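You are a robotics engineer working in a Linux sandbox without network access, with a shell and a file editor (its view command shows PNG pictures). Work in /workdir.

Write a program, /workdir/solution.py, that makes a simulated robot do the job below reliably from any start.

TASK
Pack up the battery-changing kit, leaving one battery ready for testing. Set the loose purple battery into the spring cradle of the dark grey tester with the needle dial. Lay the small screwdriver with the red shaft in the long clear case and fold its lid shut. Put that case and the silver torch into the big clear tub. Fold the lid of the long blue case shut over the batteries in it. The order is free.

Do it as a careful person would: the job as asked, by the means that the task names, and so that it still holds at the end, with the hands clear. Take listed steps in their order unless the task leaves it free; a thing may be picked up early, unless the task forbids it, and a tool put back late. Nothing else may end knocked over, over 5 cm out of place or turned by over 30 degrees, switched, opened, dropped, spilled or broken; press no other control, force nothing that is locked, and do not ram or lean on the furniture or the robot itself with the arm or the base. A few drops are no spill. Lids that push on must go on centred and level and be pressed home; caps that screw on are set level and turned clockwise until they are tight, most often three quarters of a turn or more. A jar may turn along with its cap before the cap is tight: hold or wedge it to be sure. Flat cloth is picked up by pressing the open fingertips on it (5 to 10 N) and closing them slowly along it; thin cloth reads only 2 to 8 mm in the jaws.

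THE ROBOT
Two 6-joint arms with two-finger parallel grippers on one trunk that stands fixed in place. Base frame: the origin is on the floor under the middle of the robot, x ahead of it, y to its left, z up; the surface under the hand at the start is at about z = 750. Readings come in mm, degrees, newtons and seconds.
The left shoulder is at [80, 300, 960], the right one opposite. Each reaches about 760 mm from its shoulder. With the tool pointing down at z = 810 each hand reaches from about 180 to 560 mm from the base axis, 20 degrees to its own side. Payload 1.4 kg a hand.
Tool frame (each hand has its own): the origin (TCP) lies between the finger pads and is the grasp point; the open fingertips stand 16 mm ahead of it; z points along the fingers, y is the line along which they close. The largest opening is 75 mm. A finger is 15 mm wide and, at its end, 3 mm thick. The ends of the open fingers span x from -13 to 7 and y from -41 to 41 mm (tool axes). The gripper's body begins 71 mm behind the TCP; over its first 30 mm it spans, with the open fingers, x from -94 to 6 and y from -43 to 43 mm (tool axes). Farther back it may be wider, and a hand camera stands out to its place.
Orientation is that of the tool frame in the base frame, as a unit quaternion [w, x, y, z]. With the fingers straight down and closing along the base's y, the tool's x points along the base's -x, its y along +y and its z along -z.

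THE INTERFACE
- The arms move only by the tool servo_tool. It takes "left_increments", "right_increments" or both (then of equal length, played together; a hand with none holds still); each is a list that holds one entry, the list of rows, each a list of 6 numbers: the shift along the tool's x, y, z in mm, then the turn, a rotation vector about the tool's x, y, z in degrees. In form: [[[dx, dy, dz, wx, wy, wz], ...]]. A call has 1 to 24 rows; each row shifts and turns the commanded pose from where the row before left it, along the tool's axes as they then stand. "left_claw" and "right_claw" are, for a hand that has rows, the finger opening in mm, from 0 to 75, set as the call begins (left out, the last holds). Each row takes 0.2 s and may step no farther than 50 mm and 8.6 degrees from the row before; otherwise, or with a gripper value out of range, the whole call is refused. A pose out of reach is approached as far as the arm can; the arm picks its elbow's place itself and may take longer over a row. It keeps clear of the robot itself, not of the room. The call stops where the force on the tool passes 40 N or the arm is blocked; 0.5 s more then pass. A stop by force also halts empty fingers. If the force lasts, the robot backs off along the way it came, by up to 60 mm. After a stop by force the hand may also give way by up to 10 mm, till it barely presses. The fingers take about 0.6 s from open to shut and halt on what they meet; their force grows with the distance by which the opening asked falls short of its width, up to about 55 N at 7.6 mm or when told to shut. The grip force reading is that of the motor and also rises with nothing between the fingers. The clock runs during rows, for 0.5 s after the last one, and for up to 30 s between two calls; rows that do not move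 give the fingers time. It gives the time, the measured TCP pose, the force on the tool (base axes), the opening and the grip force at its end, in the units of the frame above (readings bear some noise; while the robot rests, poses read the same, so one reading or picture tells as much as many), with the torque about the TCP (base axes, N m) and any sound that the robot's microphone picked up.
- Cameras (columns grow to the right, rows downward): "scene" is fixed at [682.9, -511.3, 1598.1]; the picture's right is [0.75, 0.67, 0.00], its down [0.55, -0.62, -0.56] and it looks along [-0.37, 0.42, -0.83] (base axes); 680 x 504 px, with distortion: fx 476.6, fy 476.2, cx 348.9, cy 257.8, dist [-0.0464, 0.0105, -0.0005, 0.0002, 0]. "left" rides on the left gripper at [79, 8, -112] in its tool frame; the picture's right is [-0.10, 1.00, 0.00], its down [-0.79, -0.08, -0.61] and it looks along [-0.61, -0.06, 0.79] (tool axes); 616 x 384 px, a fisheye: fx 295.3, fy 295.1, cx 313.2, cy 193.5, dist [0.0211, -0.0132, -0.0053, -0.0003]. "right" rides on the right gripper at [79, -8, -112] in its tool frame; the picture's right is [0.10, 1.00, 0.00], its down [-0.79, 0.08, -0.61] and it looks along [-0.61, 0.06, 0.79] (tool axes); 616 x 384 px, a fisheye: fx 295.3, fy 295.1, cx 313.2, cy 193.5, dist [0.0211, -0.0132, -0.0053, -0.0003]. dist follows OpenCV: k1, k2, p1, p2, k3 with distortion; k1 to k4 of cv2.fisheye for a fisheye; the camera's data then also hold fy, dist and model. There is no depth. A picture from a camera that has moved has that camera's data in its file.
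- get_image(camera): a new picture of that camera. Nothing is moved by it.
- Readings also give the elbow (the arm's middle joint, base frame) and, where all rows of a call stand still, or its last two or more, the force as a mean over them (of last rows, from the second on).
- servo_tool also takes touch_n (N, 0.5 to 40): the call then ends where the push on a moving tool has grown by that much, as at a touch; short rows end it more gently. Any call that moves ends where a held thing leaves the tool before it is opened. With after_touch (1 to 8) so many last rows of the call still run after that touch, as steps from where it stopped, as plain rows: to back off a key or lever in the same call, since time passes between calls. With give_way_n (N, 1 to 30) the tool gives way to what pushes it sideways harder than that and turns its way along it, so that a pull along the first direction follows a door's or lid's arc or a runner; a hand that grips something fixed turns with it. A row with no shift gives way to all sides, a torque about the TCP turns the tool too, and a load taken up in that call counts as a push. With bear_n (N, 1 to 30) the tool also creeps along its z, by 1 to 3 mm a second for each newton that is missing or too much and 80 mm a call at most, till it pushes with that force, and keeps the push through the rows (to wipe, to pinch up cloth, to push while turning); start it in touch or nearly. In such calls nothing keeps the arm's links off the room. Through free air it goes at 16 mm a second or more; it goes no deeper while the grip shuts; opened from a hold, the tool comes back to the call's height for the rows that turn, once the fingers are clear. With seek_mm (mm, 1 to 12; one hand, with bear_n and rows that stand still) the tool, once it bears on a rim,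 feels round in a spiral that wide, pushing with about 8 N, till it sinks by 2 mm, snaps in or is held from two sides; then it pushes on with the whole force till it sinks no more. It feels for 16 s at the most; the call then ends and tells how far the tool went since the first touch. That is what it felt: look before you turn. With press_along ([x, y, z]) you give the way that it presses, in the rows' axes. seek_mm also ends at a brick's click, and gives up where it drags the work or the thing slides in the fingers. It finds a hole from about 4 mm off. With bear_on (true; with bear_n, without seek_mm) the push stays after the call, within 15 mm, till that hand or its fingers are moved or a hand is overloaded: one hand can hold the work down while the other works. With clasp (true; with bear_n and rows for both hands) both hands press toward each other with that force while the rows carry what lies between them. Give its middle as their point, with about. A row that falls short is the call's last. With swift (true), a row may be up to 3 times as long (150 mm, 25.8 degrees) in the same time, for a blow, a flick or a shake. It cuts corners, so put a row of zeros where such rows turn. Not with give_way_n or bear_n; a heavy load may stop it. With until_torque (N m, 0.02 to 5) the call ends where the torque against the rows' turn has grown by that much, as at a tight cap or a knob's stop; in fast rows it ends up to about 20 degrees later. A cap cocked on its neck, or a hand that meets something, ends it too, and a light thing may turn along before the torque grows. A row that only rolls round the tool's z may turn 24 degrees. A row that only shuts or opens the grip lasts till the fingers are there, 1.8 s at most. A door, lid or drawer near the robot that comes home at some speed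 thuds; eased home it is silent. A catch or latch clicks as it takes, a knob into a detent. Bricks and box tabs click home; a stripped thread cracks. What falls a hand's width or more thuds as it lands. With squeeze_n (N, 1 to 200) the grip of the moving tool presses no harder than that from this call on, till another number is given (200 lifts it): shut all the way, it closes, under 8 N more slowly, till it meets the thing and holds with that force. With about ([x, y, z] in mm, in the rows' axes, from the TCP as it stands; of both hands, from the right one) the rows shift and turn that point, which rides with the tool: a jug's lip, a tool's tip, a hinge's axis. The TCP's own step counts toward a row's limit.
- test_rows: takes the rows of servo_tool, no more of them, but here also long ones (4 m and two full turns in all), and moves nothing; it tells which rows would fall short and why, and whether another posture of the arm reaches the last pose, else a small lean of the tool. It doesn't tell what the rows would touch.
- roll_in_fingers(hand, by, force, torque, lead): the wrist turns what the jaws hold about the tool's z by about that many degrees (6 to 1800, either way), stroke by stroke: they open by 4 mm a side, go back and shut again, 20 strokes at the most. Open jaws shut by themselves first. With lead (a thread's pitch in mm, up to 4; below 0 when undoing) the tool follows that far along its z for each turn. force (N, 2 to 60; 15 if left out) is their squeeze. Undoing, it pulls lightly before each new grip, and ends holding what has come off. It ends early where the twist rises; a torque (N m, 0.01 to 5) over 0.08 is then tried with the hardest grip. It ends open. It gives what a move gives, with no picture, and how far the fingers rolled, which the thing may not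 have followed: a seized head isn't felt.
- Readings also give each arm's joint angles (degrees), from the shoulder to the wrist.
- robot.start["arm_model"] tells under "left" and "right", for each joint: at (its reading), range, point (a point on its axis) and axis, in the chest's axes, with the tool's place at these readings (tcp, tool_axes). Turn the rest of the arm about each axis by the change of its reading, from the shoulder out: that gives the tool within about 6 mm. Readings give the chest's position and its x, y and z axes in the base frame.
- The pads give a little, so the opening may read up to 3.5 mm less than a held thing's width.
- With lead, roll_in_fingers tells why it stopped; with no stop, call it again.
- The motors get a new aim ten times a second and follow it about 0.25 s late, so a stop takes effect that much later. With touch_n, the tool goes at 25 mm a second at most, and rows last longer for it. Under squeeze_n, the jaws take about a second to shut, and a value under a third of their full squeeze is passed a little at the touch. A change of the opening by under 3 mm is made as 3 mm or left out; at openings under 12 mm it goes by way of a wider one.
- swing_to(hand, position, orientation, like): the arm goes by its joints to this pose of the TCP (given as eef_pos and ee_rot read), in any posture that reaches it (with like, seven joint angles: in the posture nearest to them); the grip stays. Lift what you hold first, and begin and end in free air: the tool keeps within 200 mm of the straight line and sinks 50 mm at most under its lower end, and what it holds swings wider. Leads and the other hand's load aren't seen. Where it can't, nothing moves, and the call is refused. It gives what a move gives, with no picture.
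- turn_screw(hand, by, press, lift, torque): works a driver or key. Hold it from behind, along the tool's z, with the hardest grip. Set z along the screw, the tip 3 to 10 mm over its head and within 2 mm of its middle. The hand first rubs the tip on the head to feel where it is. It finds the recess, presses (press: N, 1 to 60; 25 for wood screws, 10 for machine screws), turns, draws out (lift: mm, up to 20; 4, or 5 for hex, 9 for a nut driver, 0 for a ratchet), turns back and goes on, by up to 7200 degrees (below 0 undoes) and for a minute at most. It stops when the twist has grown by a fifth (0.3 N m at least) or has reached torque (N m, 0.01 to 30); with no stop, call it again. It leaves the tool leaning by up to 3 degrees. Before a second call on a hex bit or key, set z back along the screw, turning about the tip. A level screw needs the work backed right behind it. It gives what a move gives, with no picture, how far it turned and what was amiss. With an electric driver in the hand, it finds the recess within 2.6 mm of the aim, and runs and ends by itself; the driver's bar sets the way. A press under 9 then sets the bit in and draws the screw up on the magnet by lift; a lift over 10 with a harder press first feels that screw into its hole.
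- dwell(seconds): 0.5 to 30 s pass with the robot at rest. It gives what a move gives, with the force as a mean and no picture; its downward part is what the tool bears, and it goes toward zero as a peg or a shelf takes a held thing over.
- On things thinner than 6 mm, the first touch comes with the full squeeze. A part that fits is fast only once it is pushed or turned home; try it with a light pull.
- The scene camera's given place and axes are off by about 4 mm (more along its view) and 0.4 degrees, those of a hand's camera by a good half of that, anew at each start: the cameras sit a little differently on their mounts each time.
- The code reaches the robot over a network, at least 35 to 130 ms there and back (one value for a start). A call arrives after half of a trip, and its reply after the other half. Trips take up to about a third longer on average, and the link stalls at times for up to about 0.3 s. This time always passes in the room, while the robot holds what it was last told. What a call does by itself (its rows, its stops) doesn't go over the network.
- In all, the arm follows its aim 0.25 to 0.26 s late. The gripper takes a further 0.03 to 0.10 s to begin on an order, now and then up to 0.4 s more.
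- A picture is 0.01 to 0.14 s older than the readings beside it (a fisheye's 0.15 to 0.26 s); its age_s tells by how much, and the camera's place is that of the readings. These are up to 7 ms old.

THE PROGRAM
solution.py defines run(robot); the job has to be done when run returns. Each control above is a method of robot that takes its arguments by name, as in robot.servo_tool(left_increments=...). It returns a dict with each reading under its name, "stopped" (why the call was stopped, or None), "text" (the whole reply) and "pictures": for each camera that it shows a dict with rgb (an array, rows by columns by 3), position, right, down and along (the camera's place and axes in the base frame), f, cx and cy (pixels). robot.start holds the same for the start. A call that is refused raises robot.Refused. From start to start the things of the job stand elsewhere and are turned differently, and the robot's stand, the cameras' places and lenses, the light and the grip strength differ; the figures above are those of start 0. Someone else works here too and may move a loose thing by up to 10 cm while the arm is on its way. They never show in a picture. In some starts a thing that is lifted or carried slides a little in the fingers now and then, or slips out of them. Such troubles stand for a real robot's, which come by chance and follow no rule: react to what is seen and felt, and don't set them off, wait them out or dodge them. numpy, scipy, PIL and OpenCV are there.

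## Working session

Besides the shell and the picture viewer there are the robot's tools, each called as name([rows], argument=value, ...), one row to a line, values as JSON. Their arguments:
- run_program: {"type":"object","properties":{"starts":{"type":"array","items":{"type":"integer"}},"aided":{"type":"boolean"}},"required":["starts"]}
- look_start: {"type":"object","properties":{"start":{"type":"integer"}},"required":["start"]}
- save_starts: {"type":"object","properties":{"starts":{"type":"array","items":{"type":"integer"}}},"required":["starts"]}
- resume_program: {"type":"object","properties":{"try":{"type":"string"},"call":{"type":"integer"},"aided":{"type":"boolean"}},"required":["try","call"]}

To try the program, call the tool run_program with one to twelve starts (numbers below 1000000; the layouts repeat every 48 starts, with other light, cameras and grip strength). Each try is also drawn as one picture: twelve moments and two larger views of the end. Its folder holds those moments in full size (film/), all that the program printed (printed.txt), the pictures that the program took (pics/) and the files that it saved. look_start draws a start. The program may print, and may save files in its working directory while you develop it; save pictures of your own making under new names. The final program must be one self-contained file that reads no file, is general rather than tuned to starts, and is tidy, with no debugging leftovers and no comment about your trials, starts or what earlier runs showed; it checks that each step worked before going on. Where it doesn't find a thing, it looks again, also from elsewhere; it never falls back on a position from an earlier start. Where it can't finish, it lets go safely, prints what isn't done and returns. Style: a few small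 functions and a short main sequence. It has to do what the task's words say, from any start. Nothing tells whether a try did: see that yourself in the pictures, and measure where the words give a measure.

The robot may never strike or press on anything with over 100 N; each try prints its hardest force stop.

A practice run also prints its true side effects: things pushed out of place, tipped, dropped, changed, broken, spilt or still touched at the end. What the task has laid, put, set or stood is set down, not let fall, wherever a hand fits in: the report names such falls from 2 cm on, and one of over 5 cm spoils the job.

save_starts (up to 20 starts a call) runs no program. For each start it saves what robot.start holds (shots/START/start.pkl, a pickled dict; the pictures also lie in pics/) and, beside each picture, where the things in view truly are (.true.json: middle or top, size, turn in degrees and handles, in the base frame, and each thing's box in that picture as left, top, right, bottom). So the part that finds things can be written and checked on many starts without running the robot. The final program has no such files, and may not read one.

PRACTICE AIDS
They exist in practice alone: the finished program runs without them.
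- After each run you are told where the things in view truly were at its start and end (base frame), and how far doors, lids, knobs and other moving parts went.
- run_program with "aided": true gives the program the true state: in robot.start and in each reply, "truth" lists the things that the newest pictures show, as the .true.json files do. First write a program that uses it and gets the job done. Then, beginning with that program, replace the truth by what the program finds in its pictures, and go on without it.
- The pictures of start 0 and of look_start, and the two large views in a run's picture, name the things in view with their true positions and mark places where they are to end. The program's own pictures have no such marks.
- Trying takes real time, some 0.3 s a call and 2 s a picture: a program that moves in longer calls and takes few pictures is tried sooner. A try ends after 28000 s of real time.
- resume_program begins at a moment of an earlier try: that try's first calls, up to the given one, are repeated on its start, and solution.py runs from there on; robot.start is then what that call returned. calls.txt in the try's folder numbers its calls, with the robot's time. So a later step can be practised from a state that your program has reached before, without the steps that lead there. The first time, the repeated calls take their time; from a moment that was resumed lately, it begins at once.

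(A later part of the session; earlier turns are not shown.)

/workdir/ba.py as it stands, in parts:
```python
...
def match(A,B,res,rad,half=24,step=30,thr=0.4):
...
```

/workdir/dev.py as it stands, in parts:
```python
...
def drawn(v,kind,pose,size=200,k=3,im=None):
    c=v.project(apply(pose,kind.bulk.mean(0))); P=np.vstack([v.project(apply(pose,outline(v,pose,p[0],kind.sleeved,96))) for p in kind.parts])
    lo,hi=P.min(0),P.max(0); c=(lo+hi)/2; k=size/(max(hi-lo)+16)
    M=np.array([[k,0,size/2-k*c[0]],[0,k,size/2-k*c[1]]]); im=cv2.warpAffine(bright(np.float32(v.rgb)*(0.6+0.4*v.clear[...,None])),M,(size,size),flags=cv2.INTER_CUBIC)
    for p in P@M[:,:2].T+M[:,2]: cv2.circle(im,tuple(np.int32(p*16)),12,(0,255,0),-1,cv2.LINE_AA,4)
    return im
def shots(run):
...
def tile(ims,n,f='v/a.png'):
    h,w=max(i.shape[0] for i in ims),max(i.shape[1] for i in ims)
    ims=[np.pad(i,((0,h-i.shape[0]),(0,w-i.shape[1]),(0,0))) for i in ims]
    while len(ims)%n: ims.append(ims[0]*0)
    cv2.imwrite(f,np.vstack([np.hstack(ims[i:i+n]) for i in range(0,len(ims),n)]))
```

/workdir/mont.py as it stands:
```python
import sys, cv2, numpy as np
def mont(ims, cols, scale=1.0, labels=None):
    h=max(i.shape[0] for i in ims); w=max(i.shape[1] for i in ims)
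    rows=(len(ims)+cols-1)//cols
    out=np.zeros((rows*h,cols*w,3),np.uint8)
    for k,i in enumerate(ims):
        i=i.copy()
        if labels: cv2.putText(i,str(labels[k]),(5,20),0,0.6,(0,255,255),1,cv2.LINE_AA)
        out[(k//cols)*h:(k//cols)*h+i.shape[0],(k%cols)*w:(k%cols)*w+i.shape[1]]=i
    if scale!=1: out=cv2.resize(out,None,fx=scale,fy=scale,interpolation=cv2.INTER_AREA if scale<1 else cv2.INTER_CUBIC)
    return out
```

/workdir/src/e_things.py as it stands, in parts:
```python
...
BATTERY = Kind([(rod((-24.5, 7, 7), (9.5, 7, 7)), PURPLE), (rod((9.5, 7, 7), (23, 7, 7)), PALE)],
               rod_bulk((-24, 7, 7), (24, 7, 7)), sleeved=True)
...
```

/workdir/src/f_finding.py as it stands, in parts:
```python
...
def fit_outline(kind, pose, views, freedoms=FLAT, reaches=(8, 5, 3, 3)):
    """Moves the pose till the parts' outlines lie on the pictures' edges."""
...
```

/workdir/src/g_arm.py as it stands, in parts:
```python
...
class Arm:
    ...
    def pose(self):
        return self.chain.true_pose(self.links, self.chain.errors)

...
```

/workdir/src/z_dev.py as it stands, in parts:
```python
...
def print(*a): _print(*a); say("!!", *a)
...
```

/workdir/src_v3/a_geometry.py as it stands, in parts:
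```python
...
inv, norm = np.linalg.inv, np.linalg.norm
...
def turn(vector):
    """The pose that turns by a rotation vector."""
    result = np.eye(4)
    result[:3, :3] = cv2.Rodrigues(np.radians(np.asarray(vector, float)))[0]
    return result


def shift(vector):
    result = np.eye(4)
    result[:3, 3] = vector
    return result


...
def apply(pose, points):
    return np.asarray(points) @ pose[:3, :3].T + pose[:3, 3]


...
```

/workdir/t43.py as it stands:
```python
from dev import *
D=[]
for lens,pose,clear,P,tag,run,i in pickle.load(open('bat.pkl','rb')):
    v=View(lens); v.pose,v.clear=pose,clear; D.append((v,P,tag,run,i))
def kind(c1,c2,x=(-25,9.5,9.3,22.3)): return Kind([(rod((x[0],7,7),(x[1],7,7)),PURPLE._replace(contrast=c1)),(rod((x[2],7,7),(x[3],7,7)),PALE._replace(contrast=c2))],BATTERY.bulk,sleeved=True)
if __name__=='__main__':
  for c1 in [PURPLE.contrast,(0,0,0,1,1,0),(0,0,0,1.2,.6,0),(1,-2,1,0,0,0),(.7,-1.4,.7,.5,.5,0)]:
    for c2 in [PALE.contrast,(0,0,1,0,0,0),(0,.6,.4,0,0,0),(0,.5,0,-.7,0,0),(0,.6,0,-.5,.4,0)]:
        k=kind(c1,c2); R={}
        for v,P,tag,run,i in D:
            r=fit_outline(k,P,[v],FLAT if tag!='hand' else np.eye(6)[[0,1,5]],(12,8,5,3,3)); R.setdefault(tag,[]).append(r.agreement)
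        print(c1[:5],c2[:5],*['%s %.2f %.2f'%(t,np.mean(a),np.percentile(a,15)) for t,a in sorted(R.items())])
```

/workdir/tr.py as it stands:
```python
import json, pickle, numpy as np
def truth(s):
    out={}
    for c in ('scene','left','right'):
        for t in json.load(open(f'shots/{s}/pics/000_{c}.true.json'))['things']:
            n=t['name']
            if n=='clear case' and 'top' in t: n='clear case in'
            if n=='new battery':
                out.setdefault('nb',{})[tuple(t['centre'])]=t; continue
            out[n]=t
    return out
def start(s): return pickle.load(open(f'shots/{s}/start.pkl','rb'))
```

```bash
cd /workdir && cat bl.sh lg.sh ed.py fake.py par.sh build.py; ls runs; bash bl.sh 017_start14 | cut -c1-260
```

```text
# battery insertion part of a log
awk '/approach .* tester holding battery/{f=1} /^== stow/{if(f)exit} f{print}' runs/$1/log.txt | sed -n "${2:-1},${3:-999}p" | grep -v -E "scene|TUB|look [0-9]" | sed -E -e 's/ \| battery test>[^|]*//; s/\.0\b//g; s/ +/ /g; s/\[ /[/g; s/ lag \[[^]]*\]//; s/ own \[[^]]*\]//; s/ [0-9.]+s$//; s/\. / /g; s/\.\]/]/g; s/ t[0-9.]+ [lr] / /; s/ z \[[^]]*\] F/ F/; s/ yaw (-?[0-9]+) span [0-9]+\/[0-9]+//; s/tester sprin/spr/; s/battery>/B>/; s/tester>/T>/; s/,760,/,/' | cut -c1-${W:-170}
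# compact log view: lg.sh run from to
sed -n "${2:-1},${3:-9999}p" runs/$1/log.txt | sed -E -e 's/tester cr/T/g; s/\.0\b//g; s/ +/ /g; s/\[ /[/g; s/ lag \[[^]]*\]//; s/ own \[[^]]*\]//; s/ [0-9.]+s$//; s/\. / /g; s/\.\]/]/g' | cut -c1-${W:-210}
def sub(f,a,b):
    f='/workdir/src/'+[n for n in __import__('os').listdir('/workdir/src') if n.startswith(f+'_')][0]
    s=open(f).read(); assert s.count(a)==1,(f,s.count(a),a); open(f,'w').write(s.replace(a,b))
# a kinematic stand-in for the robot with perfect perception, to shake out code errors and plans
exec(open("dev.py").read())
class Fake:
    class Refused(Exception): pass
    def __init__(s,n):
        s.start=start(n); s.k={h:Chain(s.start,h) for h in ('left','right')}; s.q={h:k.home.copy() for h,k in s.k.items()}; s.gap={h:75 for h in s.k}; s.t=0; s.calls=0; s.bench=None
    def servo_tool(s,**k):
        r={'stopped':None,'text':''}; s.calls+=1
        for h,c in s.k.items():
            if h+'_increments' in k:
                rows=k[h+'_increments'][0]; assert 1<=len(rows)<=24; s.t+=0.2*len(rows)+0.6; p=c.forward(s.q[h])[0]
                for row in rows:
                    assert norm(row[:3])<=50 and norm(row[3:])<=8.6
                    p=p@step_pose(np.array(row)); s.q[h],miss=c.inverse(p,s.q[h])
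                    if miss>3: print('   short',h,round(miss),s.q[h])
                if h+'_claw' in k:
                    s.gap[h]=k[h+'_claw']
                    if 'squeeze_n' in k: s.gap[h]=s.width
            p=c.forward(s.q[h])[0]; x=Rotation.from_matrix(p[:3,:3]).as_quat()
            r.update({h+'_eef_pos':p[:3,3],h+'_ee_rot':[x[3],*x[:3]],h+'_joint angles':np.insert(s.q[h],2,0),h+'_finger_gap':s.gap[h],h+'_contact_force':[0,0,0],h+'_gripper_force':0})
        r['t']=s.t; return r
Arm.FRICTION=Arm.FRICTION*0; Chain.PLAY=Chain.PLAY*0
Bench.look=Bench.overlook=lambda s,arm=None:None
say=lambda *a:0
fit_outline=lambda kind,*a:Sighting(None,any(kind is k for k in (CLEAR_SHUT,BLUE_SHUT)))
_press=Arm.press
Arm.press=lambda s,p,f:min(_press(s,p,f*0),-4)
Thing.find=lambda s,*a,**k:True
Bench.mind_others=lambda *a:None
_pb=press_battery
def press_battery(b,plan): _pb(b,plan); b.battery.pose=in_cradle(b.tester,PLATE,SEAT,0)
def meet_plate(b,arm,grip): arm.slide(in_cradle(b.tester,PLATE,SEAT+1.5,TILT)@grip); return PLATE
_pick=pick
def pick(bench,thing,plan): bench.robot.width=thing.grasp.width; PICKS.append('%s:%s'%(thing.name[:5],plan.arm.side[0])); _pick(bench,thing,plan)
if __name__=='__main__':
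  for n in (range(int(sys.argv[1]),48,2) if len(sys.argv)==2 else map(int,sys.argv[2:])):
    r=Fake(n); b=Bench(r); T=truth(n); PICKS=[]; t=time.time()
    for th,nm in zip(b.things,('small screwdriver','torch','doubtful battery','clear case','blue case','tester cradle','clear plastic tub')): th.pose=truepose(T[nm]); th.known=True
    for a in b.arms: a.chain.errors[16]=-1
    e=b.tester.pose[0,3]-369; b.area=(e,-720),(e+600,620)
    for a in b.arms:
        for l in [*b.LOOKOUTS,b.PARKED]: a.swing(l)
    t0=r.t; ok=[attempt(b,st,1) for st in JOB]
    print(n,'ok' if all(ok) else ok,PICKS,'sim %.0f+%.0f calls %d cpu %.1f'%(t0,r.t-t0,r.calls,time.time()-t),flush=True)
export OMP_NUM_THREADS=1 OPENBLAS_NUM_THREADS=1
timeout 550 python3 $1 0 > o1.txt 2>&1 & timeout 550 python3 $1 1 > o2.txt 2>&1; wait; cat o1.txt o2.txt > o.txt; grep -v " ok " o.txt; grep -c " ok " o.txt
import glob,sys
parts=[open(f).read().strip('\n') for f in sorted(glob.glob('/workdir/src/[a-y]_*.py'))]
s='\n\n\n'.join(parts)+'\n'
if sys.argv[1:]!=['final']:
    s+='\n\nDEV = %s\n'%(sys.argv[1] if sys.argv[1:] else '{}')+open('/workdir/src/z_dev.py').read()
    for f in sys.argv[2:]: s+='\n'+open(f).read()
open('/workdir/solution.py','w').write(s); compile(s,'solution.py','exec'); print(s.count('\n'),'lines')
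004_start1
005_start0
005_start12
005_start7
006_start15
007_start20
008_start1
009_start1
010_start1
011_start1
012_start0
012_start1
013_start1
014_start1
015_start10
015_start11
015_start12
015_start13
015_start14
015_start2
015_start3
015_start5
015_start6
015_start7
015_start8
015_start9
016_start14
016_start5
016_start9
017_start14
017_start17
017_start22
017_start4
017_start5
017_start9
 approach left tester holding battery cost 6.6 goal (591.5 67.9 788.3) x [39.7 87 -29.3] z [41.9 -45.6 -78.5]
 #35 (577.4 81.5 912.8) F [-4.8 2.5 -0.5] gap 12.9 25.9 B>591,79,902,-91/34 | inhand [-1.9 5.8 -5 ]
 search ['TESTER'] (597.1 58.7 750) yaw -90.9 agree 0.99 moved [-0.4 0 -0.1]
 #38 (578.3 82.3 813.8) F [-1.4 0.7 1.9] gap 12.9 25.7 B>592,81,803,-91/34 | inhand [-3 5.5 -5.4]
 search ['TESTER'] (597.2 58.8 750) yaw -90.9 agree 0.88 moved [0.1 0.1 -0 ]
 #40 (576.8 83.2 812.3) F [6.4 -4.6 -1.7] gap 12.9 26.8 B>590,81,801,-91/34 | inhand [-2 5 -5.3]
 settled [-1.1 0.6 -1.1 -0 0 -0.1]
 #41 (589 68.9 793.9) F [-8.2 4.5 2.9] gap 12.9 25.7 B>603,68,784,-91/34 | inhand [-3.7 6.3 -4.9]
 #42 (591 67.2 794.6) F [-5 3.1 0.9] gap 12.9 26.3 B>605,66,784,-91/34 | inhand [-3.3 5.9 -5.5]
 settled [-0.3 -0.9 -0.7 0 0.1 -0.2]
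 #43 (589.1 68.9 787.4) F [-4.1 1.6 2.3] gap 12.9 25.7 B>603,67,778,-91/33 | inhand [-2.9 6.6 -4.3]
 #44 (589.6 69.6 784.6) F [-6.3 2.1 0.6] gap 12.9 25.6 B>603,68,774,-91/34 | inhand [-2.8 5.5 -5 ]
 #45 (590.8 67.4 788) F [2.1 -1.1 -0.7] gap 12.9 26.2 B>604,66,777,-91/34 | inhand [-3 5.1 -5.2]
 settled [-0.5 -0.6 -0.3 -0.2 0.3 -0.1]
 #46 (590.6 60 786.7) F [-4.2 2.3 1.3] gap 12.9 25.9 B>604,59,776,-91/34 | T>604,59,-89| inhand [-3.4 5.3 -5.3]
 search ['TESTER'] (596.8 55.7 750) yaw -89.3 agree 0.80 moved [-0.4 -3.1 1.6]
 PLATE at 24.5 TRUE [-1 0 9] yaw -2 span 34
 #48 (593.9 60.7 783.9) F [-2.8 0.8 5 ] gap 12.9 26 B>608,56,778,-90/21 | T>606,57,-87| inhand [-2.9 7.7 -2.7]
 #49 (589.3 63.9 775.3) F [-0.7 0.4 5.4] gap 12.9 26.6 B>604,58,771,-88/21 | T>604,58,-88 | spr>2.9| inhand [-1.2 9.3 -1.3]
 pressed [-0 -0 -5] [0.2 1.1 -2.2 -0.3 0.5 1.3]
 #50 (590.3 63.1 778.4) F [-0.1 -0.6 0.9] gap 12.9 26.2 
 #51 (592.7 62.3 781.2) F [-0.5 0.3 0.7] gap 19 0.1 B>606,57,771,-88/20
 LET GO TRUE [-1 1 4] yaw 0 span 20
 #52 (577.1 82.8 910.3) F [1.6 0.8 -2.5] gap 19 0.1 B>604,58,771,-88/20
 #53 (457.8 98.5 904.3) F [4.6 -1.9 0.2] gap 74.9 0.1 
 #54 (460 109.3 907) F [2 -1.8 -0.3] gap 74.9 0.1 
 #56 (575.7 57.2 900.5) F [-7.4 3.8 -2.5] gap 74.9 0.1 
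 search ['TESTER'] (597.1 53.9 750) yaw -88.7 agree 0.93 moved [0.4 -1.8 0.6]
 search ['BATTERY'] (598.4 54.5 764.1) yaw -89.4 agree 0.84 moved [2.7 -1.8 -1.5]
 OFF [-2 1.6 2.6] [-2.1 0.9 5.6] TRUE [-1 0 4] yaw 0 span 20
 approach left tester holding None cost 4.6 goal (590 54.6 786.9) x [1.2 -100 -0 ] z [32.6 0.4 -94.6]
 #58 (578.3 53.4 907.7) F [-5.4 3.6 -1.4] gap 74.9 0 
 search ['SCREWDRIVER'] (443.5 -131.7 750) yaw 90.9 agree 0.56 moved [148 -140.7 -144.6]
 search ['TESTER'] (596.9 53.4 750) yaw -88.7 agree 0.91 moved [-0.3 -0.5 0 ]
 #61 (579.6 52.2 905) F [-6.1 2.6 -0.9] gap 9.9 0.1 
 #62 (579.4 53.3 818.9) F [-0.1 0.3 2.1] gap 9.9 0.2 
 search ['TESTER'] (596.9 53.3 750) yaw -88.3 agree 0.90 moved [0 -0.2 0.4]
 #64 (578.3 54.3 816.2) F [-0.8 1.1 1.7] gap 9.9 0 
 settled [-1 0.6 -0.9 0.1 0 0.1]
 #65 (587.4 47.4 801.2) F [-12.4 5.1 0.1] gap 9.9 0 
 #66 (587.2 48.5 799.3) F [-6.6 3.3 0.7] gap 9.9 0 
 settled [-0.6 -0.7 -1.2 0.1 0 -0.1]
 #67 (591.4 49.7 790.4) F [-6.6 2.9 1.2] gap 9.9 0.1 
 #68 (590.7 53 781.1) F [2.8 -2.1 7.4] gap 11 5 B>605,60,767,-89/18 | T>603,60,-89
 pressed [1.3 0 -7.9] [-0.3 3.7 -5.8 1.2 0.2 -0.7]
 #69 (592.2 52.3 785.7) F [0.3 -0.5 0.2] gap 10.3 1.2 stopped in row 3 (left hand): the held thing left the tool; the commanded pose is now the measured one
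!! load_battery: the left arm stopped: stopped in row 3 (left hand): the held thing left the tool; the commanded pose is now the measured one
 #70 (580.1 54.5 908) F [-2.4 0.5 -3.6] gap 9.9 0 
 #71 (580 54.5 906.8) F [-3.6 2.1 -1 ] gap 9.9 0.1 
 #72 (461.4 106.6 906.5) F [3.6 -1.6 0.7] gap 74.9 0.1 
 #74 (577.6 53.1 904.5) F [-9.6 5.6 -2.4] gap 74.9 0 
 search ['TESTER'] (597.4 54.9 750) yaw -89.8 agree 0.94 moved [0.5 1.7 -1.6]
 search ['BATTERY'] (599.3 55.2 760.5) yaw -89.8 agree 0.86 moved [1 0.7 -0.4]
 OFF [-1.3 1.9 0.3] [-1.3 2 0.6] TRUE [-1 2 0] yaw 0 span 18
end t 115.4 cpu 14.606607179 MB 238
```

```bash
cd /workdir && cat dev.py; bash bl.sh 017_start22 | cut -c1-260 | head -70
```

```text
import glob,pickle,time,sys,json
for f in sorted(glob.glob('/workdir/src/[a-y]_*.py')): exec(compile(open(f).read(),f,'exec'))
from mont import mont
np.set_printoptions(precision=2,suppress=True,linewidth=200)
def bright(i,g=0.7): return np.clip(255*(i/255.)**g,0,255).astype(np.uint8)[...,::-1].copy()
def old_views(run):
    st,sc,log=pickle.load(open(run+'/log.pkl','rb'))
    ch={h:Chain(st,h) for h in ('left','right')}; V=[View(sc['pictures']['scene'])]
    for h,r,p,c in log:
        k=ch[h]; q,_=k.inverse(camera_pose(p)@inv(k.mount),np.array(r[h+'_joint angles'])[k.used]); qc,_=k.inverse(c,q)
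        V.append(View(p,k,q+k.sag(q)-k.PLAY*np.tanh((qc-q)/0.1))); V[-1].q=q; V[-1].lag=qc-q
    return st,list(ch.values()),V
import geo
from tr import truth,start
def onplane(v,uv,z): return geo.onplane(v.lens,v.pose,uv,z)
def button(v,c):
    uv=v.project(np.array(c,float)); H,W=v.red.shape
    if not(10<uv[0]<W-10 and 10<uv[1]<H-10): return None
    m=((v.blue<-0.45)&(v.light>-0.5)).astype(np.uint8); n,l,s,ce=cv2.connectedComponentsWithStats(m)
    ok=[i for i in range(1,n) if s[i,4]>6 and norm(onplane(v,ce[i],c[2])-c)<40]
    if not ok: return None
    i=max(ok,key=lambda i:-v.blue[l==i].min())
    return (onplane(v,ce[i],c[2]-1)-c)[:2]
def calibrated(run):
    st,ch,V=old_views(run); [find_fingertips(k,[v for v in V if v.chain is k][:6]) for k in ch]; C=Calibration(ch,V); return st,ch,V,C
def plane(v,F,xs,ys,z,img=None):
    P=apply(F,lattice(xs,ys,[z])).reshape(len(xs),len(ys),3)
    return sample(v.rgb if img is None else img,v.project(P))
def loadposes(f):
    V=[]
    for l,p in pickle.load(open(f,'rb')): V.append(View(l)); V[-1].pose=p
    return V
def gridded(img,xs,ys,every=5,k=1,lab=10):
    img=np.ascontiguousarray(img); o=img.copy()
    for i,x in enumerate(xs):
        if abs(x/every-round(x/every))<1e-4:
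            cv2.line(o,(0,i*k),(o.shape[1],i*k),(0,255,0),1)
            if round(x)%lab==0: cv2.putText(img,'%d'%round(x),(0,i*k+4),0,0.4,(0,255,255),1); cv2.putText(o,'%d'%round(x),(0,i*k+4),0,0.4,(0,255,255),1)
    for j,y in enumerate(ys):
        if abs(y/every-round(y/every))<1e-4:
            cv2.line(o,(j*k,0),(j*k,o.shape[0]),(0,255,0),1)
            if round(y)%lab==0: cv2.putText(img,'%d'%round(y),(j*k-8,10),0,0.4,(0,255,255),1); cv2.putText(o,'%d'%round(y),(j*k-8,10),0,0.4,(0,255,255),1)
    return cv2.addWeighted(img,0.85,o,0.15,0)
def tomo(V,F,axis,along,us,zs,ch=lambda v:np.log(v.rgb.mean(2)+5)):
    acc=0;cnt=0
    for v in V:
        P=lattice(us,along,zs).reshape(len(us),len(along),len(zs),3) if axis=='y' else lattice(along,us,zs).reshape(len(along),len(us),len(zs),3).transpose(1,0,2,3)
        g=sample(ch(v),v.project(apply(F,P)),np.nan); g=np.nanmedian(g,1).astype(np.float32)
        gz,gu=np.gradient(g.T); e=np.hypot(gu,gz)/abs(us[1]-us[0]); ok=np.isfinite(e); acc=acc+np.sqrt(np.nan_to_num(e)); cnt=cnt+ok
    a=acc/np.maximum(cnt,1); return cv2.cvtColor(np.clip((a-np.percentile(a,5))/(a.max()-np.percentile(a,5))*255,0,255).astype(np.uint8),cv2.COLOR_GRAY2BGR)
def loadviews(run,f):
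    st=pickle.load(open(run+'/log.pkl','rb')); ch={h:Chain(st[0],h) for h in ('left','right')}; L=pickle.load(open(f,'rb')); V=[]
    for (l,p),h in zip(L,[None]+[e[0] for e in st[2]]): V.append(View(l,ch.get(h))); V[-1].pose=p
    return V
KINDS={'doubtful battery':BATTERY,'tester cradle':TESTER,'small screwdriver':SCREWDRIVER,'torch':TORCH,'clear plastic tub':TUB,'clear case':CLEAR_OPEN,'blue case':BLUE_OPEN}
def truepose(t): return flat_pose(*t.get('centre',t.get('top'))[:2],t['yaw'])
def drawn(v,kind,pose,size=200,k=3,im=None):
    c=v.project(apply(pose,kind.bulk.mean(0))); P=np.vstack([v.project(apply(pose,outline(v,pose,p[0],kind.sleeved,96))) for p in kind.parts])
    lo,hi=P.min(0),P.max(0); c=(lo+hi)/2; k=size/(max(hi-lo)+16)
    M=np.array([[k,0,size/2-k*c[0]],[0,k,size/2-k*c[1]]]); im=cv2.warpAffine(bright(np.float32(v.rgb)*(0.6+0.4*v.clear[...,None])),M,(size,size),flags=cv2.INTER_CUBIC)
    for p in P@M[:,:2].T+M[:,2]: cv2.circle(im,tuple(np.int32(p*16)),12,(0,255,0),-1,cv2.LINE_AA,4)
    return im
def shots(run):
    st,S=pickle.load(open(run+'/shots.pkl','rb'))
    try: ch={h:Chain(st,h) for h in ('left','right')}
    except Exception: s0=start(int(run.split('start')[1])); ch={h:Chain(s0,h) for h in ('left','right')}
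    def get(i):
        s=S[i]; k=ch.get(s['side'])
        if k: k.errors=s['errors']
        v=View(s['lens'],k,s['links'],s['gap'] or 0); v.pose=s['pose']; v.shot=s; return v
    return get,S
def tile(ims,n,f='v/a.png'):
    h,w=max(i.shape[0] for i in ims),max(i.shape[1] for i in ims)
    ims=[np.pad(i,((0,h-i.shape[0]),(0,w-i.shape[1]),(0,0))) for i in ims]
    while len(ims)%n: ims.append(ims[0]*0)
    cv2.imwrite(f,np.vstack([np.hstack(ims[i:i+n]) for i in range(0,len(ims),n)]))
 approach left tester holding battery cost 5.8 goal (598.4 23.5 787.5) x [21.4 97.7 -0.2] z [53.2 -11.9 -83.8]
 #59 (559.9 63.4 910.3) F [-12 7.1 -0.9] gap 12.9 31.7 B>568,63,902,-69/28 | inhand [-0.9 2.9 0.1]
 #60 (580.4 27 910.4) F [-2.7 1.8 -0.2] gap 12.9 31.9 B>587,23,901,-90/35 | inhand [1 1 0.3]
 search ['TESTER'] (603.1 17.3 750) yaw -90.3 agree 0.99 moved [-1.3 1.4 -0.2]
 #63 (580 27 814.1) F [-0.5 -0.6 1.6] gap 12.9 31.9 B>587,23,805,-91/34 | inhand [0.9 1.5 0.2]
 search ['TESTER'] (603.2 17.6 750) yaw -90.5 agree 0.99 moved [0.1 0.3 -0.3]
 #65 (578.6 28.7 809.9) F [3.4 -3.7 -1.2] gap 12.9 31.3 B>585,24,799,-91/34 | inhand [2.1 0.3 -0.7]
 #66 (580 30.7 811.9) F [-2.3 0.2 -1.7] gap 12.9 31.6 B>586,27,801,-91/35 | inhand [1.2 -0.2 -0.7]
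 #67 (581.6 30.1 814.3) F [6.9 -5.4 -4.4] gap 12.9 31.3 B>588,26,803,-91/35 | inhand [1.7 -0.2 -1.2]
 settled [1.3 1 -0 -0.1 -0.2 0.1]
 #68 (597 25.1 793) F [-5 3 1.1] gap 12.9 31.9 B>604,21,784,-91/34 | inhand [1 1.6 0.3]
 #69 (598.2 23.6 796.2) F [6.5 -3.3 -1.2] gap 12.9 31.9 B>605,21,786,-91/34 | inhand [-0.2 0.5 -0.9]
 #70 (597.9 25 795.2) F [10 -6.7 -2.3] gap 12.9 31.5 inhand [0.2 0.9 -1 ]
 settled [0.5 -0.2 0.6 -0.1 0.1 -0 ]
 #71 (595.8 28.1 784) F [-2.1 2 1.6] gap 12.9 31.9 B>603,25,775,-90/35 | inhand [0.1 1.7 0.1]
 #72 (597.3 24.9 785.1) F [-8.1 6.1 0.4] gap 12.9 31.9 B>604,21,776,-91/34 | inhand [0.7 1.2 0.3]
 #73 (599.1 23.9 790.6) F [-0.5 1 -0.7] gap 12.9 31.7 B>606,20,781,-90/33 | inhand [1 1.1 -0.2]
 settled [1.7 -1.3 3 -0.3 -0.2 0.2]
 #74 (597.5 18.5 786.9) F [-5.5 4.9 1.5] gap 12.9 31.3 B>605,15,778,-91/35 | inhand [0.4 1.9 -0 ]
 search ['TESTER'] (603 16.3 750) yaw -90.1 agree 0.94 moved [-0.2 -1.3 0.4]
 PLATE at 25.2 TRUE [0 1 11] yaw -2 span 35
 #76 (600.3 19.3 784.5) F [8.3 -5.3 -2.5] gap 12.9 31.9 B>607,12,777,-90/21 | T>604,13,-88 | spr>1.4| inhand [1.3 0.8 0.1]
 #77 (595.4 19.8 777.3) F [-0.3 0.6 6.4] gap 12.9 31.7 B>604,14,772,-89/22 | T>602,14,-89 | spr>2.5| inhand [-0.1 3.8 0.8]
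 pressed [-0 -0 -5] [-0.1 -1.3 -0 -1.1 0.2 0.7]
 #78 (597.1 19.5 779.6) F [-3.1 1.2 -0.5] gap 12.9 31.7 
 #79 (599 19.3 781.8) F [-2.3 0.4 -0.5] gap 19 0.1 spr>1.7
 LET GO TRUE [0 2 6] yaw 0 span 24
 #80 (580.1 28.1 914.8) F [-4.4 2.8 -0.3] gap 19 0 
 #81 (448.9 82.7 911.7) F [4.1 -2.3 -1 ] gap 74.9 0.1 
 #82 (445.7 91.5 906.9) F [3.4 -2.5 0.7] gap 74.9 0.1 
 #84 (559.9 29.7 908.7) F [-7.4 3.8 -1.7] gap 74.9 0.1 
 search ['TESTER'] (601.4 13.8 750) yaw -89.3 agree 0.97 moved [-1.6 -2.4 0.8]
 search ['BATTERY'] (603.8 12.9 766.3) yaw -91 agree 0.86 moved [2.4 -0.8 -1.6]
 OFF [-0.7 3.2 2.9] [-1.2 1.7 9.6] TRUE [0 2 6] yaw 0 span 24
!! load_battery: the battery does not sit in the cradle
 approach left battery holding None cost 21.4 goal (598.1 20.9 786.3) x [20.3 87.1 -44.7] z [45.7 -48.8 -74.3]
 #86 (580.7 37 906.8) F [-2.2 -0.1 0.1] gap 74.9 0 
 #87 (582.7 36.1 907.3) F [5.1 -2.6 0.6] gap 74.9 0.1 
 search ['TORCH'] (316.4 -211.8 750) yaw -97.5 agree 0.39 moved [-5 -0.7 -1 ]
 search ['BATTERY'] (603.7 13 766.3) yaw -90.4 agree 0.90 moved [-0.1 0.1 0.6]
 #90 (582.2 35.6 906.9) F [4.8 -2.1 -0.5] gap 25.1 0 
 #91 (583.4 37.3 809.8) F [0.1 0.7 1.6] gap 25.1 0.1 
 search ['BATTERY'] (603.5 13.3 766.3) yaw -90.8 agree 0.86 moved [-0.2 0.3 -0.5]
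 settled [0.5 -0.6 0.3 -0.1 -0.1 0.5]
 #93 (597.8 21.7 786) F [-9.3 4.6 2.9] gap 25.1 0 
 settled [0.1 0.4 -0.2 -0.2 -0.1 0.3]
 #94 (598.1 21.2 786.5) F [-3.5 2.3 3.1] gap 12.5 29.2 B>608,13,773,-90/24 | T>605,14,-89
 #95 (583.8 35.2 906.8) F [6.9 -3.7 -1.5] gap 12.5 29.6 B>593,27,892,-90/23 | T>513,33,762,-96| spr>-0 | inhand [0.9 0.2 -3.3]
 approach left tester holding battery cost 4.9 goal (592.7 19.5 790.9) x [20.3 97.9 -0.5] z [53.3 -11.5 -83.8]
 #96 (574.1 24.6 914.1) F [-6.1 4.9 -1.5] gap 12.5 28.9 B>585,23,899,-89/37 | T>514,33,-96 | inhand [1.3 1.2 -2.6]
 search ['TESTER'] (513.4 33.5 750) yaw -96 agree 0.83 moved [-87.9 19.7 -6.6]
!! load_battery: the tester has been moved
 approach left tester holding battery cost 3.4 goal (509.1 39.2 792.7) x [22.4 97.3 -5 ] z [29.1 -11.6 -95 ]
 #99 (500.5 43.2 914) F [6 -3 1] gap 12.5 29 B>506,42,896,-96/34 | inhand [1.1 -0.1 -2.9]
 search ['TORCH'] (499.4 -112.5 750) yaw -8.8 agree 0.33 moved [178 98.6 87.7]
 search ['TESTER'] (513.3 33.1 750) yaw -96 agree 0.95 moved [-0.2 -0.4 -0 ]
 #102 (498 43.1 821.3) F [1.5 0 1.8] gap 12.5 29.2 B>504,42,804,-96/34 | inhand [0.8 0.5 -2.4]
 search ['TESTER'] (513.2 33.3 750) yaw -96.3 agree 0.99 moved [-0.1 0.2 -0.3]
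 #104 (498.6 43.1 821.6) F [-1.5 0.3 0 ] gap 12.5 28.6 inhand [0.9 -0.2 -2.4]
 settled [-1 0.3 -1.6 0.4 0.2 -0.5]
 #105 (509.1 39.2 799.2) F [1.1 -1 0.7] gap 12.5 29.8 B>514,38,782,-96/34 | inhand [0.9 -0.4 -1.9]
 settled [0.2 0.2 -0.6 -0.2 0.3 0.2]
 #106 (509.8 39.4 792.5) F [-0.9 0.7 1.2] gap 12.5 28.8 B>515,39,775,-96/35 | inhand [0.2 -0.6 -2.5]
 settled [0.9 0.4 -0.2 -0.1 -0 -0.1]
 #107 (508.7 31.9 791.3) F [-5.1 3.7 0.6] gap 12.5 29 B>515,32,775,-97/33 | T>514,31,-95| inhand [-0.6 0.7 -2 ]
 search ['TESTER'] (513.4 31.2 750) yaw -95.4 agree 0.97 moved [0.2 -2.1 0.9]
 PLATE at 24.3 TRUE [-2.1 0.9 8 ] yaw -2 span 33
 #109 (513.8 31.8 793.7) F [-1.4 -0.5 1.2] gap 0 41.3 stopped in row 5 (left hand): the held thing left the tool; the commanded pose is now the measured one | B>522,29,77
!! load_battery: the battery slipped out of the fingers
end t 166.9 cpu 17.876152535 MB 250
```

```bash
cd /workdir && cat > t50.py <<'E'
import re,glob,collections,sys
import numpy as np
D=collections.defaultdict(list)
for f in sorted(glob.glob('runs/0%s*/log.txt'%sys.argv[1])):
    for l in open(f):
        m=re.match(r"\s+search \['(\w+)'\] \((.*?)\) yaw (\S+) agree (\S+) moved (\[.*\])?",l)
        if m:
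            mv=np.array(m[5][1:-1].split(),float) if m[5] else None
            D[m[1],'survey' if mv is None else 'near' if np.hypot(*mv[:2])<15 and abs(mv[2])<15 else 'far'].append(float(m[4]))
for k in sorted(D): 
    a=np.sort(D[k]); print(k,len(a),'low',a[:6],'med',np.median(a),'high',a[-4:])
E
python3 t50.py '1[5-7]'; cat t47.py | head -30; grep -n "BATTERY" runs/017_start4/log.txt | head; grep -n "^!!" runs/017_*/log.txt | cut -c1-200
```

```text
('BATTERY', 'far') 1 low [0.59] med 0.59 high [0.59]
('BATTERY', 'near') 40 low [0.49 0.65 0.71 0.71 0.72 0.73] med 0.84 high [0.91 0.92 0.93 0.97]
('BATTERY', 'survey') 18 low [0.71 0.73 0.76 0.77 0.78 0.79] med 0.8 high [0.84 0.85 0.88 0.88]
('BLUE_OPEN', 'near') 9 low [0.68 0.68 0.7  0.71 0.72 0.72] med 0.72 high [0.72 0.72 0.72 0.73]
('BLUE_OPEN', 'survey') 18 low [0.7  0.71 0.73 0.74 0.75 0.75] med 0.765 high [0.81 0.82 0.82 0.85]
('BLUE_SHUT', 'near') 9 low [0.75 0.75 0.77 0.79 0.87 0.9 ] med 0.87 high [0.9  0.93 0.99 1.  ]
('CLEAR_OPEN', 'far') 1 low [0.58] med 0.58 high [0.58]
('CLEAR_OPEN', 'near') 25 low [0.56 0.58 0.59 0.6  0.63 0.64] med 0.69 high [0.81 0.89 0.96 0.99]
('CLEAR_OPEN', 'survey') 18 low [0.71 0.72 0.73 0.74 0.75 0.76] med 0.79 high [0.89 0.9  0.9  0.92]
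('CLEAR_SHUT', 'far') 2 low [0.78 0.86] med 0.8200000000000001 high [0.78 0.86]
('CLEAR_SHUT', 'near') 23 low [0.75 0.77 0.77 0.77 0.79 0.79] med 0.82 high [0.89 0.89 0.93 0.98]
('SCREWDRIVER', 'far') 3 low [0.38 0.56 0.6 ] med 0.56 high [0.38 0.56 0.6 ]
('SCREWDRIVER', 'near') 26 low [0.86 0.87 0.88 0.89 0.89 0.89] med 0.925 high [0.97 0.97 0.97 0.98]
('SCREWDRIVER', 'survey') 18 low [0.92 0.93 0.93 0.94 0.95 0.96] med 0.96 high [0.97 0.97 0.97 0.99]
('TESTER', 'far') 1 low [0.83] med 0.83 high [0.83]
('TESTER', 'near') 44 low [0.54 0.64 0.68 0.71 0.74 0.75] med 0.94 high [0.99 0.99 0.99 0.99]
('TESTER', 'survey') 18 low [0.89 0.89 0.89 0.91 0.91 0.92] med 0.935 high [0.96 0.96 0.98 0.99]
('TORCH', 'far') 5 low [0.19 0.3  0.33 0.61 0.74] med 0.33 high [0.3  0.33 0.61 0.74]
('TORCH', 'near') 14 low [0.27 0.29 0.35 0.39 0.41 0.43] med 0.5449999999999999 high [0.73 0.74 0.74 0.8 ]
('TORCH', 'survey') 18 low [0.56 0.59 0.65 0.65 0.65 0.66] med 0.68 high [0.78 0.78 0.78 0.78]
('TUB', 'near') 33 low [0.65 0.66 0.67 0.68 0.69 0.69] med 0.73 high [0.84 0.84 0.84 0.85]
('TUB', 'survey') 101 low [0.22 0.23 0.24 0.24 0.24 0.24] med 0.3 high [0.75 0.75 0.76 0.76]
from t43 import *
k=kind(PURPLE.contrast,(0,1,0,0,0,0),(-24.5,9.5,9.5,23)); ims=[]
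for v,P,tag,run,i in D:
    if tag in ("table","cradle"):
        r=fit_outline(k,P,[v],FLAT,(12,8,5,3,3)); im=drawn(v,k,r.pose,230); cv2.putText(im,'%s %d %.2f'%(run[-7:],i,r.agreement),(2,14),0,0.45,(0,255,255),1)
        cv2.putText(im,str((inv(P)@r.pose)[:3,3].round(1)),(2,222),0,0.45,(0,255,255),1); ims.append(im)
tile(ims[:35],7)
17:   search ['BATTERY'] (710.9 161.1 750.0) yaw 178.1 agree 0.73 moved  0.6s
36:   search ['BATTERY'] (725.1 161.6 750.0) yaw -3.0 agree 0.59 moved [ 14.3   0.5 178.9] 0.1s
runs/017_start14/log.txt:93:!! load_battery: the left arm stopped: stopped in row 3 (left hand): the held thing left the tool; the commanded pose is now the measured one
runs/017_start17/log.txt:24:!! load_battery: neither hand can take the battery to its place
runs/017_start17/log.txt:25:!! load_battery: neither hand can take the battery to its place
runs/017_start17/log.txt:26:!! load_battery: neither hand can take the battery to its place
runs/017_start22/log.txt:113:!! load_battery: the battery does not sit in the cradle
runs/017_start22/log.txt:135:!! load_battery: the tester has been moved
runs/017_start22/log.txt:156:!! load_battery: the battery slipped out of the fingers
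runs/017_start4/log.txt:30:!! load_battery: the screwdriver has been moved
runs/017_start4/log.txt:37:!! load_battery: the battery has been moved
runs/017_start4/log.txt:38:!! load_battery: neither hand can take the battery to its place
runs/017_start5/log.txt:24:!! load_battery: neither hand can take the battery to its place
runs/017_start5/log.txt:25:!! load_battery: neither hand can take the battery to its place
runs/017_start5/log.txt:26:!! load_battery: neither hand can take the battery to its place
runs/017_start9/log.txt:77:!! load_battery: the battery does not sit in the cradle
runs/017_start9/log.txt:78:!! load_battery: neither hand can take the battery to its place
runs/017_start9/log.txt:79:!! load_battery: neither hand can take the battery to its place
```

```bash
cd /workdir && bash lg.sh 017_start4 22 38; cat t31.py; grep -n "TUB.*moved  " runs/01[5-7]*/log.txt | awk -F: '{print $1}' | uniq -c | head -30
```

```text
== state load_battery at call 25
== load_battery t 38.4 call 25
 approach left battery holding None cost 6.2 goal (703.6 166 769.1) x [-75.4 -31 -57.9] z [65.6 -39.4 -64.4]
 #26 t54.1 l (683.1 177.2 911.5) z [65.8 -40.1 -63.7] F [-7.2 0.6 -0.4] gap 75.1 0.2 
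 #27 t54.9 l (683.1 177.2 911.5) z [65.8 -40.1 -63.7] F [-7.2 0.5 -0.4] gap 75.1 0.1 
 look 11 (#28) matches 94
 scene 12
 search ['SCREWDRIVER'] (416.9 57.8 750) yaw -68.4 agree 0.60 moved [14.1 156.8 162.5]
!! load_battery: the screwdriver has been moved
 approach left battery holding None cost 2.8 goal (703.6 164.5 768.6) x [-75 -20.4 -62.9] z [66 -27.6 -69.8]
 #30 t58.3 l (682.9 174 909.4) z [66.2 -27.6 -69.6] F [1.6 0.1 1.3] gap 75.1 0.1 
 look 13 (#31) matches 122
 scene 14
 search ['TORCH'] (540 -468.9 750) yaw -105.6 agree 0.19 moved [126.9 -189.1 156.4]
 search ['BATTERY'] (725.1 161.6 750) yaw -3 agree 0.59 moved [14.3 0.5 178.9]
!! load_battery: the battery has been moved
!! load_battery: neither hand can take the battery to its place
from dev import *
st,S=pickle.load(open(sys.argv[1]+'/shots.pkl','rb'))
ims=[]
for i in eval(sys.argv[2]):
    im=bright(S[i]['lens']['rgb'].astype(np.float32))
    im=cv2.resize(im[60:330,150:480],None,fx=2,fy=2,interpolation=cv2.INTER_CUBIC); cv2.putText(im,str(i),(5,25),0,0.8,(0,255,255),2); ims.append(im)
n=3
while len(ims)%n: ims.append(ims[0]*0)
cv2.imwrite('v/a.png',np.vstack([np.hstack(ims[i:i+n]) for i in range(0,len(ims),n)]))
      9 runs/015_start12/log.txt
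      1 runs/015_start13/log.txt
      1 runs/015_start14/log.txt
      1 runs/015_start2/log.txt
      1 runs/015_start3/log.txt
     61 runs/015_start5/log.txt
      1 runs/015_start6/log.txt
     15 runs/015_start7/log.txt
      2 runs/015_start9/log.txt
      1 runs/016_start14/log.txt
      1 runs/016_start5/log.txt
      1 runs/016_start9/log.txt
      1 runs/017_start14/log.txt
      1 runs/017_start17/log.txt
      1 runs/017_start22/log.txt
      1 runs/017_start4/log.txt
      1 runs/017_start5/log.txt
      1 runs/017_start9/log.txt
```

```bash
cd /workdir && cat > t51.py <<'E'
from dev import *
get,S=shots('runs/017_start4'); ims=[]
for i in (11,13):
    v=get(i); P=S[11]['things']['battery']
    for Q in (P,P@turn(180*Z),P@shift([-14,0,0])@turn(180*Z)):
        r=fit_outline(BATTERY,Q,[v]); im=drawn(v,BATTERY,r.pose,330); cv2.putText(im,'%d %.2f %s'%(i,r.agreement,(inv(P)@r.pose)[:2,3].round(1)),(2,14),0,0.5,(0,255,255),1); ims.append(im)
    print(apply(inv(P),v.pose[:3,3]))
tile(ims,3)
E
python3 t51.py
```

```text
[163.66 -39.36 184.23]
[164.27 -30.86 186.  ]
```

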